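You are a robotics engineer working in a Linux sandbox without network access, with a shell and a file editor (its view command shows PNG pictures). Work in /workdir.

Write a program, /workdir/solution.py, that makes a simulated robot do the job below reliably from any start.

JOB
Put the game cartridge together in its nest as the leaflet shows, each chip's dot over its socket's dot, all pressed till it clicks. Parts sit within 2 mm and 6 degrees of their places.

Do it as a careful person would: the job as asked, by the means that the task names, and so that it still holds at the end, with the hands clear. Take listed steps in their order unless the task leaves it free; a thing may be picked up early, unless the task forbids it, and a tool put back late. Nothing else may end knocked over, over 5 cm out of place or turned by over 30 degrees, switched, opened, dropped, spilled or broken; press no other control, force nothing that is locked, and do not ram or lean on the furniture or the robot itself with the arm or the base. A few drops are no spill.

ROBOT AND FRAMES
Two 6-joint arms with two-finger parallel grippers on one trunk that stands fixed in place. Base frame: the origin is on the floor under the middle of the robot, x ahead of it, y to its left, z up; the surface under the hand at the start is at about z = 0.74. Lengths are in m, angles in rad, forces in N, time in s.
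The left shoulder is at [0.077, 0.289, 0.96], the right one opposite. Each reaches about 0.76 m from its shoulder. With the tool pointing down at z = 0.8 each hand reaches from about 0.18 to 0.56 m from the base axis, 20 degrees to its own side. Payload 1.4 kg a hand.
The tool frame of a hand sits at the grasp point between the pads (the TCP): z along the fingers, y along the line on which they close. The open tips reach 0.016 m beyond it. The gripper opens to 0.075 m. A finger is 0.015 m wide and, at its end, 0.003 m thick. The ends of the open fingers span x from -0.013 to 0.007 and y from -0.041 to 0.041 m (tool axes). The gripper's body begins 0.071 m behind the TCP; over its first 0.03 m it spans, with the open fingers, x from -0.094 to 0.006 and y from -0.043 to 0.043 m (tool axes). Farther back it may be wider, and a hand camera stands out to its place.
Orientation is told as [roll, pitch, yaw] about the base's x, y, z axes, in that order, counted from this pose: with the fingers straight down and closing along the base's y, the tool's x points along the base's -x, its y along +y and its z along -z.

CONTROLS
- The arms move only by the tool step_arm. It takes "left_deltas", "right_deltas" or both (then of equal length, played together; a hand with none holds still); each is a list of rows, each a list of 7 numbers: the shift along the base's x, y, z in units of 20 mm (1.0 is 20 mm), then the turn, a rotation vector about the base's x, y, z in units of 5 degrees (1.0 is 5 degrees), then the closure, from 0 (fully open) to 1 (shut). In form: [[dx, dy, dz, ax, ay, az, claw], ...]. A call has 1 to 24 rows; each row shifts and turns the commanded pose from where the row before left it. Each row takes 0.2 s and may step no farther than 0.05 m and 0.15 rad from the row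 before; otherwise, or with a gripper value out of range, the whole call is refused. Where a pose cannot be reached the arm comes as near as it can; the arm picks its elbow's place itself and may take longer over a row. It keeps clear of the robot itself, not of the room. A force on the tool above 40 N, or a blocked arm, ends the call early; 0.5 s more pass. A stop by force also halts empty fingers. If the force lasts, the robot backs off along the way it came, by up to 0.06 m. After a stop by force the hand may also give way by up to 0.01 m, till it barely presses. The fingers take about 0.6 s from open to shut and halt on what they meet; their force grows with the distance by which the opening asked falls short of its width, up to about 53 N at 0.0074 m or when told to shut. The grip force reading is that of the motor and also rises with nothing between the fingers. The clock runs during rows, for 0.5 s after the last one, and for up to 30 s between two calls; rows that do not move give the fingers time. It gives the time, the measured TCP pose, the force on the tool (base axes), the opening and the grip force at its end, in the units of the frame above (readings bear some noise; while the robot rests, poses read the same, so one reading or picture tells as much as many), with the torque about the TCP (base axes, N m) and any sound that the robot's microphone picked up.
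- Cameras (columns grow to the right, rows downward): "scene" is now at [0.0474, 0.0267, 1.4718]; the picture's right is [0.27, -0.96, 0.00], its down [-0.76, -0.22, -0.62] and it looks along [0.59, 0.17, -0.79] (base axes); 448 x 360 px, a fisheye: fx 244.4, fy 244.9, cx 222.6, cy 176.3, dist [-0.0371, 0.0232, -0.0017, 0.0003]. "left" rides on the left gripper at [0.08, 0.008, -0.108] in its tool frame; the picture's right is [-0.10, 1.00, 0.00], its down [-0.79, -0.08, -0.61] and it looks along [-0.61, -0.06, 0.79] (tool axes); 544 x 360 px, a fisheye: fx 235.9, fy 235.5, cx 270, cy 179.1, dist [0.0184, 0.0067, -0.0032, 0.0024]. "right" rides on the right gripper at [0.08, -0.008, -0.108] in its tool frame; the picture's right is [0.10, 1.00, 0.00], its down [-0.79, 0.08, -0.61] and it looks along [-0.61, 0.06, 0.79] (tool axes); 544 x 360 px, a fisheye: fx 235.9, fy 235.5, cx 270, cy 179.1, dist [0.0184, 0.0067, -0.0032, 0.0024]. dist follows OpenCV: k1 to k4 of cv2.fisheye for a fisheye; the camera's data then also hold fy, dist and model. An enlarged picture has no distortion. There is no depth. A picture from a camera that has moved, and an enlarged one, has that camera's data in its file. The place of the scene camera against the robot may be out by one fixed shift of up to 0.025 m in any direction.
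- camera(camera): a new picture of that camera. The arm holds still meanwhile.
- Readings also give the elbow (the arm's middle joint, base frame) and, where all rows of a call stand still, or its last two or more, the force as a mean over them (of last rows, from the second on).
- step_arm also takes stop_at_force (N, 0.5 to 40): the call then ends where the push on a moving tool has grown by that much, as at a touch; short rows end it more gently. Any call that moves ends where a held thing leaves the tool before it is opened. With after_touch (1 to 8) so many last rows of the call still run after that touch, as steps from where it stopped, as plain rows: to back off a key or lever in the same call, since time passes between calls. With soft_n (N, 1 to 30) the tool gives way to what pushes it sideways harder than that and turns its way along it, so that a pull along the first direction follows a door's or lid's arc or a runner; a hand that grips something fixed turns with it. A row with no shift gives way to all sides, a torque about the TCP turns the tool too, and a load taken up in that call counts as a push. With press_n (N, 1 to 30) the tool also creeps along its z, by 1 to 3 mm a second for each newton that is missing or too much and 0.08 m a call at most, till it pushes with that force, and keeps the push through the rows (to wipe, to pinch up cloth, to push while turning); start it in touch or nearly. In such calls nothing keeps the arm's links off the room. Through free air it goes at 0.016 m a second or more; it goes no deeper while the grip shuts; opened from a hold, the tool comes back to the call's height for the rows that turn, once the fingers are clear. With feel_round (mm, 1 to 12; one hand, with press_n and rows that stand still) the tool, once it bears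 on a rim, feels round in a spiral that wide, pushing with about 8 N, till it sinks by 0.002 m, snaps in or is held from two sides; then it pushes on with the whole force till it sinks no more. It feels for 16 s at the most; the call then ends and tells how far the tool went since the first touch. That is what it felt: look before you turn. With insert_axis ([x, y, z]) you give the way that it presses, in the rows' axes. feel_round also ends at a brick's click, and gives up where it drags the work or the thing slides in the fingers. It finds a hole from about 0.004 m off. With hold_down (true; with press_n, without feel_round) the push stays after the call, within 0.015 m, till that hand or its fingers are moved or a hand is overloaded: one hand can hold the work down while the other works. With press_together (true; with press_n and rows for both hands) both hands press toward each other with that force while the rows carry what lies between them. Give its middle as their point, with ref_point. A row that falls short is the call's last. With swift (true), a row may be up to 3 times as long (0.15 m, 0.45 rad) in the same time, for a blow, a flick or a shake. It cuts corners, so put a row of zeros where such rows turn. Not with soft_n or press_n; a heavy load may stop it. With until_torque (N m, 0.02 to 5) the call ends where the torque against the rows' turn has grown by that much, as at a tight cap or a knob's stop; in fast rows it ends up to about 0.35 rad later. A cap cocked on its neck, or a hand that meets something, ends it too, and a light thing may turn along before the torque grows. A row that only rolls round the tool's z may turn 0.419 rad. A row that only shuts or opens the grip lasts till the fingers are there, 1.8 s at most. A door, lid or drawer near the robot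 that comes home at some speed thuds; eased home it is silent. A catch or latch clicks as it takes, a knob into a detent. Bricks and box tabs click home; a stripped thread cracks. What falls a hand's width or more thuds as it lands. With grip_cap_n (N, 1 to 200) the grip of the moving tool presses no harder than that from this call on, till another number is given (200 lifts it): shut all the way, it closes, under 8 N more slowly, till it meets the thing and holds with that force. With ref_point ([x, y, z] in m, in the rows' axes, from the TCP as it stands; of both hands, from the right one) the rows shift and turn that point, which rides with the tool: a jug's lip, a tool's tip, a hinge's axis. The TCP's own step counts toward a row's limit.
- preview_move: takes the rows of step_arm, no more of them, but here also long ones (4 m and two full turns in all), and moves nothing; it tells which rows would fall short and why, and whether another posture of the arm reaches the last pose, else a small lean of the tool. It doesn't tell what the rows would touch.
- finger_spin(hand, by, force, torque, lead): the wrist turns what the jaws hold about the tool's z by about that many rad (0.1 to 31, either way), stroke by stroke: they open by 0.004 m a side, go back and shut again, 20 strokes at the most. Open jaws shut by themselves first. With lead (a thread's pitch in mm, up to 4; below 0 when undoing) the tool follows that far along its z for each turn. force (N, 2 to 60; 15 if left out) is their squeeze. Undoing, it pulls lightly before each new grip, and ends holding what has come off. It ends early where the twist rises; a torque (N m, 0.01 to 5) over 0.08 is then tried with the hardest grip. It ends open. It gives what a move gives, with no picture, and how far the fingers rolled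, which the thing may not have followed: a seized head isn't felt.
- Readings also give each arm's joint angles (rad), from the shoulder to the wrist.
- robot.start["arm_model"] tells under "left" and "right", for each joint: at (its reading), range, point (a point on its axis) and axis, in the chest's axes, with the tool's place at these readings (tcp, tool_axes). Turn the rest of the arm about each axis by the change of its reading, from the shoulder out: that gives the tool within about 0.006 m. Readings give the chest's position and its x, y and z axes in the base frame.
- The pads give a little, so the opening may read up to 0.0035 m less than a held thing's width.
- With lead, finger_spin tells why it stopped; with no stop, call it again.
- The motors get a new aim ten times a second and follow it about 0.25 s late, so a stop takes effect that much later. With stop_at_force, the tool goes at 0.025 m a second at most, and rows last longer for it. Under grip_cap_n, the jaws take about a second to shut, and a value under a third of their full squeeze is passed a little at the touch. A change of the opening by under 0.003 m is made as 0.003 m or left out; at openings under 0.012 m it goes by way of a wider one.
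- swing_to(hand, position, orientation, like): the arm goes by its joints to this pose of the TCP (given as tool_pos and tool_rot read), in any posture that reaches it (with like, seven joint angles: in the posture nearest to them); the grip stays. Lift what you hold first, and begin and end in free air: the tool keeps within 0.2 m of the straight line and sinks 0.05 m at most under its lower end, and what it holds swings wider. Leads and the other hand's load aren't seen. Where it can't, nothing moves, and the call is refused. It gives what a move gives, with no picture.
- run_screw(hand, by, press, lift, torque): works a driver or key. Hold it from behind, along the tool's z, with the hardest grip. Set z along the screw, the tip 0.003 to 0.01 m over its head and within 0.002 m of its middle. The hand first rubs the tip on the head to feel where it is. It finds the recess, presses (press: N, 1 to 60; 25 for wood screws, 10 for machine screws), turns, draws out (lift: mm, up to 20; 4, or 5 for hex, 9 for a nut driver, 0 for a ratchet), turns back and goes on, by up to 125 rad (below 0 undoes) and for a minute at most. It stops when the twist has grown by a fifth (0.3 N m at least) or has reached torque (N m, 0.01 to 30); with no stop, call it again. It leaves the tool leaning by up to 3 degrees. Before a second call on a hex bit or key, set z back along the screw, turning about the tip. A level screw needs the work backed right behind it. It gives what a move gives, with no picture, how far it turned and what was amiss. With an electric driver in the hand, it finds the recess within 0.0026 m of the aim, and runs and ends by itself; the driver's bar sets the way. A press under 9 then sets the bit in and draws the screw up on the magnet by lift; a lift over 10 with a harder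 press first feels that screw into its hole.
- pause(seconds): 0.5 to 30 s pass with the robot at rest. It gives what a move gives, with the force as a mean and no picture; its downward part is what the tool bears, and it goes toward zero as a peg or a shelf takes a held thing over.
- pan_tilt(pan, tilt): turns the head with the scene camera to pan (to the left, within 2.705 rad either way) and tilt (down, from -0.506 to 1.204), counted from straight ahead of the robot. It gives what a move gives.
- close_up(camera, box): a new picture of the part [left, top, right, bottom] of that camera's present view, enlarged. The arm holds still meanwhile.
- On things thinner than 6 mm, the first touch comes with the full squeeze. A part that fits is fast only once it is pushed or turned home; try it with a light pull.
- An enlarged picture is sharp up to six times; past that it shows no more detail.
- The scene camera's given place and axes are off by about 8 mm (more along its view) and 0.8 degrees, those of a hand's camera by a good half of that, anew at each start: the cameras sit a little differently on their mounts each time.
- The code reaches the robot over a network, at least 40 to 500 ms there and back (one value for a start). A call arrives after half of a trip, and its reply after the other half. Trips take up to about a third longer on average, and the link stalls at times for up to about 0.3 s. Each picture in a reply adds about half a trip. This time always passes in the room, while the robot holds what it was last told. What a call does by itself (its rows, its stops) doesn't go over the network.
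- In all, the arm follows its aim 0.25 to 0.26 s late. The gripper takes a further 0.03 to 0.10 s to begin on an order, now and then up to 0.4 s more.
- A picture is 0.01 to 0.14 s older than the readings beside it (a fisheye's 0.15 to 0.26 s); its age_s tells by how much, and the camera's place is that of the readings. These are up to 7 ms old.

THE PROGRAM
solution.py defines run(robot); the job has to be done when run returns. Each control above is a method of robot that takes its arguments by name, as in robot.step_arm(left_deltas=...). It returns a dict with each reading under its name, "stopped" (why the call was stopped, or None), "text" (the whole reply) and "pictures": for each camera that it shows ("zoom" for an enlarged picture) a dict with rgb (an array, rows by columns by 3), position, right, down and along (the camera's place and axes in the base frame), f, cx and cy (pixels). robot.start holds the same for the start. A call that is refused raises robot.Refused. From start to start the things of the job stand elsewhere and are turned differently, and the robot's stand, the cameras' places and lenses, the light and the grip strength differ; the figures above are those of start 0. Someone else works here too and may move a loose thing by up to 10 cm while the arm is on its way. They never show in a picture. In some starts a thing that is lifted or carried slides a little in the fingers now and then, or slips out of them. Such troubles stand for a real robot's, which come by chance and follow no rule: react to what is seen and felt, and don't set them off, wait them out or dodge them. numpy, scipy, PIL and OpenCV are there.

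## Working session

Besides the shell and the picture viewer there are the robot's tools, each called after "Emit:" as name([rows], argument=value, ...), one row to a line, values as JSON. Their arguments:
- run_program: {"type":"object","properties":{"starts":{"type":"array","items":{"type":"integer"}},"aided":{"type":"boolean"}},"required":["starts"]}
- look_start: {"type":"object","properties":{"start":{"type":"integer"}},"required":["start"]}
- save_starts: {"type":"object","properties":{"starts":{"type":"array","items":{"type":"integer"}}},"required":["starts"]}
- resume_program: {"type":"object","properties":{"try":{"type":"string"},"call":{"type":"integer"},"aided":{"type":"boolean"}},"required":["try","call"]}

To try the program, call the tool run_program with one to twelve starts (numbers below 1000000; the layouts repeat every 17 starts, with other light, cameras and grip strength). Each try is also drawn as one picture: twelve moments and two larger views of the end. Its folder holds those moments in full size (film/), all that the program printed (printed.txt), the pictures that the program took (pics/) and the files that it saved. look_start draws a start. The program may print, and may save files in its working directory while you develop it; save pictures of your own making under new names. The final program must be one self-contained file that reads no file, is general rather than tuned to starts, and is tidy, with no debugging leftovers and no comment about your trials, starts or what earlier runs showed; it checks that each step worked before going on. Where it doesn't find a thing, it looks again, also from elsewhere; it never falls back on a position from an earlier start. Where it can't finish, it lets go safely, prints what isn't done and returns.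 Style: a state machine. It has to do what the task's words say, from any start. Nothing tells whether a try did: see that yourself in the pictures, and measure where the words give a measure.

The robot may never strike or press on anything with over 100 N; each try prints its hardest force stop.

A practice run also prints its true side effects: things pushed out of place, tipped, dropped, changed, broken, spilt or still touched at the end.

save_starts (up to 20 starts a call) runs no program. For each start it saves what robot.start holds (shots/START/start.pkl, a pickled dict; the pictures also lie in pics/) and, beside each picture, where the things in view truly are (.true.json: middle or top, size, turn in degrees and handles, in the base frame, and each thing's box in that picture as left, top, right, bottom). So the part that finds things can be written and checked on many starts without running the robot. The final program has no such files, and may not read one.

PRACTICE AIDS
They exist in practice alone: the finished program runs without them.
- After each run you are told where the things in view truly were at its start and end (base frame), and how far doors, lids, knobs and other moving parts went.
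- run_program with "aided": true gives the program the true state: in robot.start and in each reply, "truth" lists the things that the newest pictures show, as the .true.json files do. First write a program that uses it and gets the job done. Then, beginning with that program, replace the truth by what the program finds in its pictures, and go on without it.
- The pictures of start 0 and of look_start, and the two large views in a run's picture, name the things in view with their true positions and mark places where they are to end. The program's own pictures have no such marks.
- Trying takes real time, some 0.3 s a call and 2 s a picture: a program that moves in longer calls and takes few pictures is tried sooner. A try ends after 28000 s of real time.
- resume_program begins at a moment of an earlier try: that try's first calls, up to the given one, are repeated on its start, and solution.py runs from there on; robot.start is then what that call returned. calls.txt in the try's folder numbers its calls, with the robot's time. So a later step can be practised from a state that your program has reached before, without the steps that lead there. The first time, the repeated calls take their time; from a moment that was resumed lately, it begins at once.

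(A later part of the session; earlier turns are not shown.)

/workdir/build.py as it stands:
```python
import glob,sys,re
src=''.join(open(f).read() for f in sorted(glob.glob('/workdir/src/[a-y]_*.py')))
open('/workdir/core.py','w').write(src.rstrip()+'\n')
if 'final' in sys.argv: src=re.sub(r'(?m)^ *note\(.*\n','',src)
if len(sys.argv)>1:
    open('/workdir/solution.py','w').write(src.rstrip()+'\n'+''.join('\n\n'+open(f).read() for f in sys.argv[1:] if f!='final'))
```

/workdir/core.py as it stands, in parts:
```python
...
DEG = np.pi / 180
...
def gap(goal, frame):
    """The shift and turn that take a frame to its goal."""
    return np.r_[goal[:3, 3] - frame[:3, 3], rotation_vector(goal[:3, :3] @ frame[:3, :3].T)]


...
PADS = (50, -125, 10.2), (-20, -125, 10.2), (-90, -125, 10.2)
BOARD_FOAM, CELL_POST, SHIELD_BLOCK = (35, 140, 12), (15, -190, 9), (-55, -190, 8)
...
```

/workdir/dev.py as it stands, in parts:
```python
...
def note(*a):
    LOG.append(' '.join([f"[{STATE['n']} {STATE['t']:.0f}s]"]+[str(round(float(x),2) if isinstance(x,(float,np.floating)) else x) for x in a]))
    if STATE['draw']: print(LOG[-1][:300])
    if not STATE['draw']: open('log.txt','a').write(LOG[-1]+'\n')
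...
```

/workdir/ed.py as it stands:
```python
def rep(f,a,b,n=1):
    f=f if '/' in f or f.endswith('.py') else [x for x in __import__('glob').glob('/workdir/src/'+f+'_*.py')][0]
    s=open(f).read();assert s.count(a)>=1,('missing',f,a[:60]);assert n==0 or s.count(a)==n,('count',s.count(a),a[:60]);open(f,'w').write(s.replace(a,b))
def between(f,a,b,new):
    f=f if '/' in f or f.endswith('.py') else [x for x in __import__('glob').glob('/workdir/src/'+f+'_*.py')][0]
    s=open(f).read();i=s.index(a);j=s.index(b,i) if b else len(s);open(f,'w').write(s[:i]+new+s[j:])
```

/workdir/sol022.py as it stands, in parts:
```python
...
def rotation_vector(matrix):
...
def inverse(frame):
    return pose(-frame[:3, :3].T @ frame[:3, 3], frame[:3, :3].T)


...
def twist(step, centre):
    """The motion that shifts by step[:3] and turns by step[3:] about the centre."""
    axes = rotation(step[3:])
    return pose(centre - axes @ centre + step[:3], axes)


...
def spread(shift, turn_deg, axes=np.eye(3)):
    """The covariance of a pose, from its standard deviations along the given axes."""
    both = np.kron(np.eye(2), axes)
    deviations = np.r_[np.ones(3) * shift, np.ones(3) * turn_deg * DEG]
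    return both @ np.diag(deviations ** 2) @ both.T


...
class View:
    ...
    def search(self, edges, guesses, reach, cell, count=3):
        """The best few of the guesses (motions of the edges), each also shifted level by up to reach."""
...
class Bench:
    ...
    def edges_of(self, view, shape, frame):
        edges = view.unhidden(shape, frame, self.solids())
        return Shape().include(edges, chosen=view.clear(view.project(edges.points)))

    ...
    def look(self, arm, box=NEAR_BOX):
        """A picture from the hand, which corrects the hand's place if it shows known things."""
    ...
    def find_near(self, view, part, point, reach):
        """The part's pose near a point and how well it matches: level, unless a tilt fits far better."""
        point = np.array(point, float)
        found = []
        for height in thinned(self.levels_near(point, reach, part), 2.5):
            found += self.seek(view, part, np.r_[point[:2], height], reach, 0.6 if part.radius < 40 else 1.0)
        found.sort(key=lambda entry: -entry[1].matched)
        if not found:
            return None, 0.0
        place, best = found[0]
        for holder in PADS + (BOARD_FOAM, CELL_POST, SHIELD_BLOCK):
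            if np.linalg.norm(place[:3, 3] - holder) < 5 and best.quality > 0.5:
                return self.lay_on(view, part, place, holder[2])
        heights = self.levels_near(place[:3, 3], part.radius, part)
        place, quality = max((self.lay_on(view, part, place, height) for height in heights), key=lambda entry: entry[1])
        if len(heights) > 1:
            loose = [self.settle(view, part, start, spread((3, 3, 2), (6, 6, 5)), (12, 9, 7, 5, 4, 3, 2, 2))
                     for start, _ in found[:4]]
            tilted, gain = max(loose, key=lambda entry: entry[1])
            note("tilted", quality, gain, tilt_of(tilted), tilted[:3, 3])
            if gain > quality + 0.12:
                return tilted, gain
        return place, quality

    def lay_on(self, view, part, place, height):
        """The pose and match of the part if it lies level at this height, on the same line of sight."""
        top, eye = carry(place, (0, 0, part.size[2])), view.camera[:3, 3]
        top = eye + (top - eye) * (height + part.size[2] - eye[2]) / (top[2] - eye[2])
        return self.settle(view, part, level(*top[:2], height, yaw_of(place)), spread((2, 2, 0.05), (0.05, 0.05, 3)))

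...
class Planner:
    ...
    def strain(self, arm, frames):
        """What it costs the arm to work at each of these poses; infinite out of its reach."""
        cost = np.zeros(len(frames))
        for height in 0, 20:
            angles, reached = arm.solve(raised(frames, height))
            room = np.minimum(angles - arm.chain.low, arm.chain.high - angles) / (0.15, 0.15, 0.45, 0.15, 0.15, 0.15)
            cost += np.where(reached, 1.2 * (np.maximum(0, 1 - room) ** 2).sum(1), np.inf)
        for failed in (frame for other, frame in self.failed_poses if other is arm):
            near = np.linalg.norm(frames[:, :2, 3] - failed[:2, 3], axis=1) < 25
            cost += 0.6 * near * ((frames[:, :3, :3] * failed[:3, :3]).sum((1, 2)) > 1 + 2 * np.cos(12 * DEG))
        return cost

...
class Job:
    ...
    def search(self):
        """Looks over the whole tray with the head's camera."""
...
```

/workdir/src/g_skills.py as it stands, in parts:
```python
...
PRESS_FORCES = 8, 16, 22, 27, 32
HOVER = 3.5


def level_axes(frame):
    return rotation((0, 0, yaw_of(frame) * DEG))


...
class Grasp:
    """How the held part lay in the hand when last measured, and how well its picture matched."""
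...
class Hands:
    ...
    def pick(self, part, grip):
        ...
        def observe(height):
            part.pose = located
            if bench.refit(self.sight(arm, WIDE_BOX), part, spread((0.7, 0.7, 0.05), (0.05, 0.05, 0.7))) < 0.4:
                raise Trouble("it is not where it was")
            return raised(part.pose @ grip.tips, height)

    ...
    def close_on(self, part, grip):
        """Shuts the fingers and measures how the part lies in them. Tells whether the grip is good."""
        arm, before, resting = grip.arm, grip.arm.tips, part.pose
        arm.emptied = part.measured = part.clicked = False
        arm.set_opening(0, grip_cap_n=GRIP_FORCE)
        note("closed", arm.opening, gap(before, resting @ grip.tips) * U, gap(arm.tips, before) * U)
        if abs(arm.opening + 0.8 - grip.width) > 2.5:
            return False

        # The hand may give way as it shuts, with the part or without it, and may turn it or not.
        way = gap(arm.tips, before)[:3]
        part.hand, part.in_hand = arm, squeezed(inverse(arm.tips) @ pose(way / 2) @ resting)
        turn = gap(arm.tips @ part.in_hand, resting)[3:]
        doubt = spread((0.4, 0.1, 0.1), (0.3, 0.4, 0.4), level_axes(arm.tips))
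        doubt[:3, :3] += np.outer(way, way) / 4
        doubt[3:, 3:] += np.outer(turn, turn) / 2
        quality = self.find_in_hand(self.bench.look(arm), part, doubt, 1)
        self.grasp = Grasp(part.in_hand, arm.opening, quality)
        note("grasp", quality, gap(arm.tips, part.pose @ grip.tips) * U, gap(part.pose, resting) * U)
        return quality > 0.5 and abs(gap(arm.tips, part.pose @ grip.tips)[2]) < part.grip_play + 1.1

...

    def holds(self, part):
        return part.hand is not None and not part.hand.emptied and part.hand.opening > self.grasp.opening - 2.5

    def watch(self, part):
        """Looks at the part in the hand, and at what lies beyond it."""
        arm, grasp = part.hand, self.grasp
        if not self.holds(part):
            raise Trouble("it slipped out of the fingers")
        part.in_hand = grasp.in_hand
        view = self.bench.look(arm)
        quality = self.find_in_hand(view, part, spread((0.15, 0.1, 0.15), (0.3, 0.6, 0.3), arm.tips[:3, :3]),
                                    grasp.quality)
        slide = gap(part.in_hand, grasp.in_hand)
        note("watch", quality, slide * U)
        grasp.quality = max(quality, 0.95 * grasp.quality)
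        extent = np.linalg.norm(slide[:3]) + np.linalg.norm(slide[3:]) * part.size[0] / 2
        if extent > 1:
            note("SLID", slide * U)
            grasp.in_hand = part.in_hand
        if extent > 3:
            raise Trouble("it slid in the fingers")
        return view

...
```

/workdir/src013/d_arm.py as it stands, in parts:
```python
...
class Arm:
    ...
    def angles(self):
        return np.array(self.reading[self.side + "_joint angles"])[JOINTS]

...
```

```bash
cd /workdir; python3 - <<'E'
from ed import *
between('g','        doubt = spread((0.4, 0.1, 0.1), (0.3, 0.4, 0.4), level_axes(arm.tips))','    def holds(self, part):','''        doubt = spread((0.7, 0.3, 0.2), (0.5, 0.6, 1), level_axes(arm.tips))
        doubt[:3, :3] += np.outer(way, way) / 4
        doubt[3:, 3:] += np.outer(turn, turn) / 2
        view = self.bench.look(arm)
        edges = self.bench.edges_of(view, part.shape, part.pose)
        turns = [twist(np.r_[0, 0, 0, 0, 0, yaw * DEG], part.top) for yaw in range(-4, 5, 2)]
        fit = self.take_best(part, view.fit(edges, part.top, doubt, reaches=(10, 7, 5, 4, 3, 2, 2)),
                             [view.fit(edges, part.top, doubt, guess) for guess in view.search(edges, turns, 5, 0.4)])
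        self.grasp = Grasp(part.in_hand, arm.opening, fit.quality)
        note("grasp", fit.quality, gap(arm.tips, part.pose @ grip.tips) * U, gap(part.pose, resting) * U)
        return fit.quality > LEAST_MATCH and abs(gap(arm.tips, part.pose @ grip.tips)[2]) < part.grip_play + 1.1

    def take_best(self, part, expected, others):
        """Corrects the held part's pose by the expected fit, unless another is clearly better."""
        fit = max([expected] + [other for other in others if other.matched > 1.2 * expected.matched],
                  key=lambda fit: fit.matched * (1 - 0.25 * np.linalg.norm(rotation_vector(fit.motion[:3, :3]))))
        if fit.quality > LEAST_MATCH:
            part.pose = fit.motion @ part.pose
            part.in_hand = inverse(part.hand.tips) @ part.pose
        return fit

    def find_in_hand(self, view, part):
        """Measures the held part's pose, also if it has slid. Tells how well it matches."""
        tips = part.hand.tips
        edges = self.bench.edges_of(view, part.shape, part.pose)
        fit, others = view.fit(edges, part.top, spread((0.15, 0.1, 0.15), (0.3, 0.6, 0.3), tips[:3, :3])), []
        if fit.quality < 0.8 * self.grasp.quality:
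            turns = [angle * DEG * tips[:3, 1] for angle in range(-32, 33, 8)]
            turns += [angle * DEG * tips[:3, 2] for angle in (-12, -8, -4, 4, 8, 12)]
            guesses = [twist(np.r_[0, 0, z, turn], tips[:3, 3]) for z in (-3, 0) for turn in turns]
            sliding = spread((0.7, 0.1, 4), (0.5, 3, 3), level_axes(tips))
            others = [view.fit(edges, part.top, sliding, guess)
                      for guess in [np.eye(4)] + view.search(edges, guesses, 10, 0.6, 4)]
            note("SLID?", fit.quality, [round(o.quality, 2) for o in others], self.grasp.quality)
        return self.take_best(part, fit, others).quality

''')
rep('g','''        quality = self.find_in_hand(view, part, spread((0.15, 0.1, 0.15), (0.3, 0.6, 0.3), arm.tips[:3, :3]),
                                    grasp.quality)
''','''        quality = self.find_in_hand(view, part)
''')
rep('g','HOVER = 3.5\n','HOVER = 3.5\nLEAST_MATCH = 0.35\n')
rep('g','(0.05, 0.05, 0.7))) < 0.4:','(0.05, 0.05, 0.7))) < LEAST_MATCH:')
rep('e','''        place, best = found[0]
        for holder in PADS + (BOARD_FOAM, CELL_POST, SHIELD_BLOCK):
            if np.linalg.norm(place[:3, 3] - holder) < 5 and best.quality > 0.5:
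                return self.lay_on(view, part, place, holder[2])
''','''        for (place, fit), holder in itertools.product(found, PADS + (BOARD_FOAM, CELL_POST, SHIELD_BLOCK)):
            if np.linalg.norm(place[:3, 3] - holder) < 5 and fit.matched > 0.75 * found[0][1].matched and fit.quality > 0.5:
                return self.lay_on(view, part, place, holder[2])
        place = found[0][0]
''')
rep('f','''            cost += np.where(reached, 1.2 * (np.maximum(0, 1 - room) ** 2).sum(1), np.inf)
''','''            across_chest = np.clip((angles[:, :2] - (0.82, 1.08)) / 0.1, 0, 1).prod(1)
            cost += np.where(reached, 1.2 * (np.maximum(0, 1 - room) ** 2).sum(1) + 2 * across_chest, np.inf)
''')
E
cat ed.py; grep -n "def between" -A8 ed.py >/dev/null; python3 build.py dev.py; sed -n '/def close_on/,/def take_best/p' src/g_skills.py | head -14; time python3 t3.py 2>&1 | cut -c1-220
```

```text
def rep(f,a,b,n=1):
    f=f if '/' in f or f.endswith('.py') else [x for x in __import__('glob').glob('/workdir/src/'+f+'_*.py')][0]
    s=open(f).read();assert s.count(a)>=1,('missing',f,a[:60]);assert n==0 or s.count(a)==n,('count',s.count(a),a[:60]);open(f,'w').write(s.replace(a,b))
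def between(f,a,b,new):
    f=f if '/' in f or f.endswith('.py') else [x for x in __import__('glob').glob('/workdir/src/'+f+'_*.py')][0]
    s=open(f).read();i=s.index(a);j=s.index(b,i) if b else len(s);open(f,'w').write(s[:i]+new+s[j:])
    def close_on(self, part, grip):
        """Shuts the fingers and measures how the part lies in them. Tells whether the grip is good."""
        arm, before, resting = grip.arm, grip.arm.tips, part.pose
        arm.emptied = part.measured = part.clicked = False
        arm.set_opening(0, grip_cap_n=GRIP_FORCE)
        note("closed", arm.opening, gap(before, resting @ grip.tips) * U, gap(arm.tips, before) * U)
        if abs(arm.opening + 0.8 - grip.width) > 2.5:
            return False

        # The hand may give way as it shuts, with the part or without it, and may turn it or not.
        way = gap(arm.tips, before)[:3]
        part.hand, part.in_hand = arm, squeezed(inverse(arm.tips) @ pose(way / 2) @ resting)
        turn = gap(arm.tips @ part.in_hand, resting)[3:]
        doubt = spread((0.7, 0.3, 0.2), (0.5, 0.6, 1), level_axes(arm.tips))
0 (360, 10)  | bo l51:90>-90p-0/10 | ga r40:-0>-0p-0/10 | sa r16:-90>90p-10/10 | lo l20:-0>-90p-0/10 | co r20:-0>-0p-0/7 | ti r18:90>90p-0/10 | fr l58:46>-90p-0/10 4
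1 (360, 110)  | bo l51:90>-90p-0/10 | ga l40:-0>-0p-0/10 | sa l16:-90>90p-10/10 | lo l20:-0>-90p-0/10 | co l20:30>-0p-0/7 | ti r18:90>90p10/10 | fr l58:-32>-90p-0/10 5
2 (460, 10)  | bo l51:90>-90p5/10 | ga r40:-0>-0p15/10 | sa r16:-90>90p5/10 | lo l20:-0>-90p20/10 | co r20:-0>90p10/10 | ti r18:90>90p-0/10 | fr l58:26>-90p5/10 4
3 (460, -40)  | bo l51:90>-90p10/10 | ga r16:90>90p5/10 | sa r16:-90>90p-0/10 | lo r20:-0>-90p-20/10 | co r20:-0>90p-0/10 | ti r18:90>90p-0/10 | fr r58:-31>90p-0/10 4
4 (510, -90)  | bo l51:90>60p-10@-120,0 r51:60>-90p-5/10 | ga r16:-90>-90p-5/10 | sa r16:-90>90p-0/10 | lo r20:-0>-90p-5/10 | co r20:-0>-90p-0/10 | ti r18:90>-90p-0/10 | fr r58:-42>90p5/10 5
5 (510, 10)  | bo l51:90>-90p15/10 | ga r40:-0>-0p25/10 | sa r30:-0>90p-0@-75,-70 l30:-90>-0p15/10 | lo l20:-0>-90p30/10 | co r20:-0>90p20/10 | ti r18:-90>90p10/10 | fr l58:4>90p-20/10 11
6 (410, 60)  | bo l51:90>-90p-0/10 | ga r16:90>90p10/10 | sa r30:-0>-60p-0@-20,-125 l16:30>-90p-0/10 | lo l20:-0>-90p-0/10 | co r20:-0>90p5/10 | ti r18:90>90p10/10 | fr l58:-2>90p-20/10 14
7 (360, 60)  | bo l51:90>-90p-0/10 | ga r40:-0>-0p-0/10 | sa r30:-0>-60p-0@-20,-125 l16:30>-90p-0/10 | lo l20:-0>-90p-0/10 | co r20:-0>-0p-0/7 | ti r18:90>90p-0/10 | fr l58:-6>-90p-0/10 13
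8 (460, 110)  | bo l51:90>-90p-0/10 | ga l40:-0>-0p20/10 | sa l16:-90>90p5/10 | lo l20:-0>-90p-0/10 | co l20:-30>-90p20/10 | ti l18:-90>-90p15/10 | fr l58:27>90p-5/10 4
9 (460, 60)  | bo l51:90>-90p-0/10 | ga r40:-0>-0p25/10 | sa r30:-0>-30p-0@-20,-125 l16:60>-90p-5/10 | lo l20:-0>-90p-0/10 | co r20:-0>90p15/10 | ti r18:90>90p10/10 | fr l58:-32>90p-15/10 13
10 (410, 110)  | bo l51:90>-90p-0/10 | ga l40:-0>-0p10/10 | sa l16:-90>90p-0/10 | lo l20:-0>-90p-0/10 | co l20:60>-90p-5/10 | ti l18:-90>-90p10/10 | fr l58:-36>-90p-0/10 4
11 (460, 10)  | bo l51:90>-90p5/10 | ga r40:-0>-0p15/10 | sa r16:-90>90p5/10 | lo l20:-0>-90p20/10 | co r20:-0>90p10/10 | ti r18:90>90p-0/10 | fr l58:-90>-90p5/10 4
12 (360, -40)  | bo l51:90>-90p-0/10 | ga r40:-0>-0p-0/10 | sa r16:-90>90p-0/10 | lo r8:90>-0p-0/7 | co r20:-0>-0p-0/7 | ti r18:90>90p-0/10 | fr l58:-148>-90p10/10 4
13 (510, -90)  | bo l51:90>-150p-10@-120,105 r51:30>90p5/10 | ga r16:-90>-90p-5/10 | sa r16:-90>90p-0/10 | lo r20:-0>-90p-5/10 | co r20:-0>-90p-0/10 | ti r18:90>-90p-0/10 | fr r58:90>90p30/10 6
14 (510, 60)  | bo l51:90>-90p10/10 | ga r40:-0>-0p35/10 | sa r16:90>-60p-0@-75,-70 l16:-60>-90p5/10 | lo l20:-0>-90p10/10 | co r20:-0>90p30/10 | ti r18:90>90p20/10 | fr l58:-73>-90p10/10 11
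15 (410, 60)  | bo l51:90>-90p-0/10 | ga r16:90>90p10/10 | sa r30:-0>-60p-0@-20,-125 l16:30>-90p-0/10 | lo l20:-0>-90p-0/10 | co r20:-0>90p5/10 | ti r18:90>90p10/10 | fr l58:-5>90p-20/10 13
16 (460, 10)  | bo l51:90>-90p5/10 | ga r40:-0>-0p15/10 | sa r16:-90>90p5/10 | lo l20:-0>-90p20/10 | co r20:-0>90p10/10 | ti r18:90>90p-0/10 | fr l58:-81>-90p5/10 4
real	2m3.188s
user	2m0.913s
sys	0m1.044s
```

```bash
cd /workdir; python3 build.py dev.py; cp solution.py sol024.py
```

```text
(no output)
```

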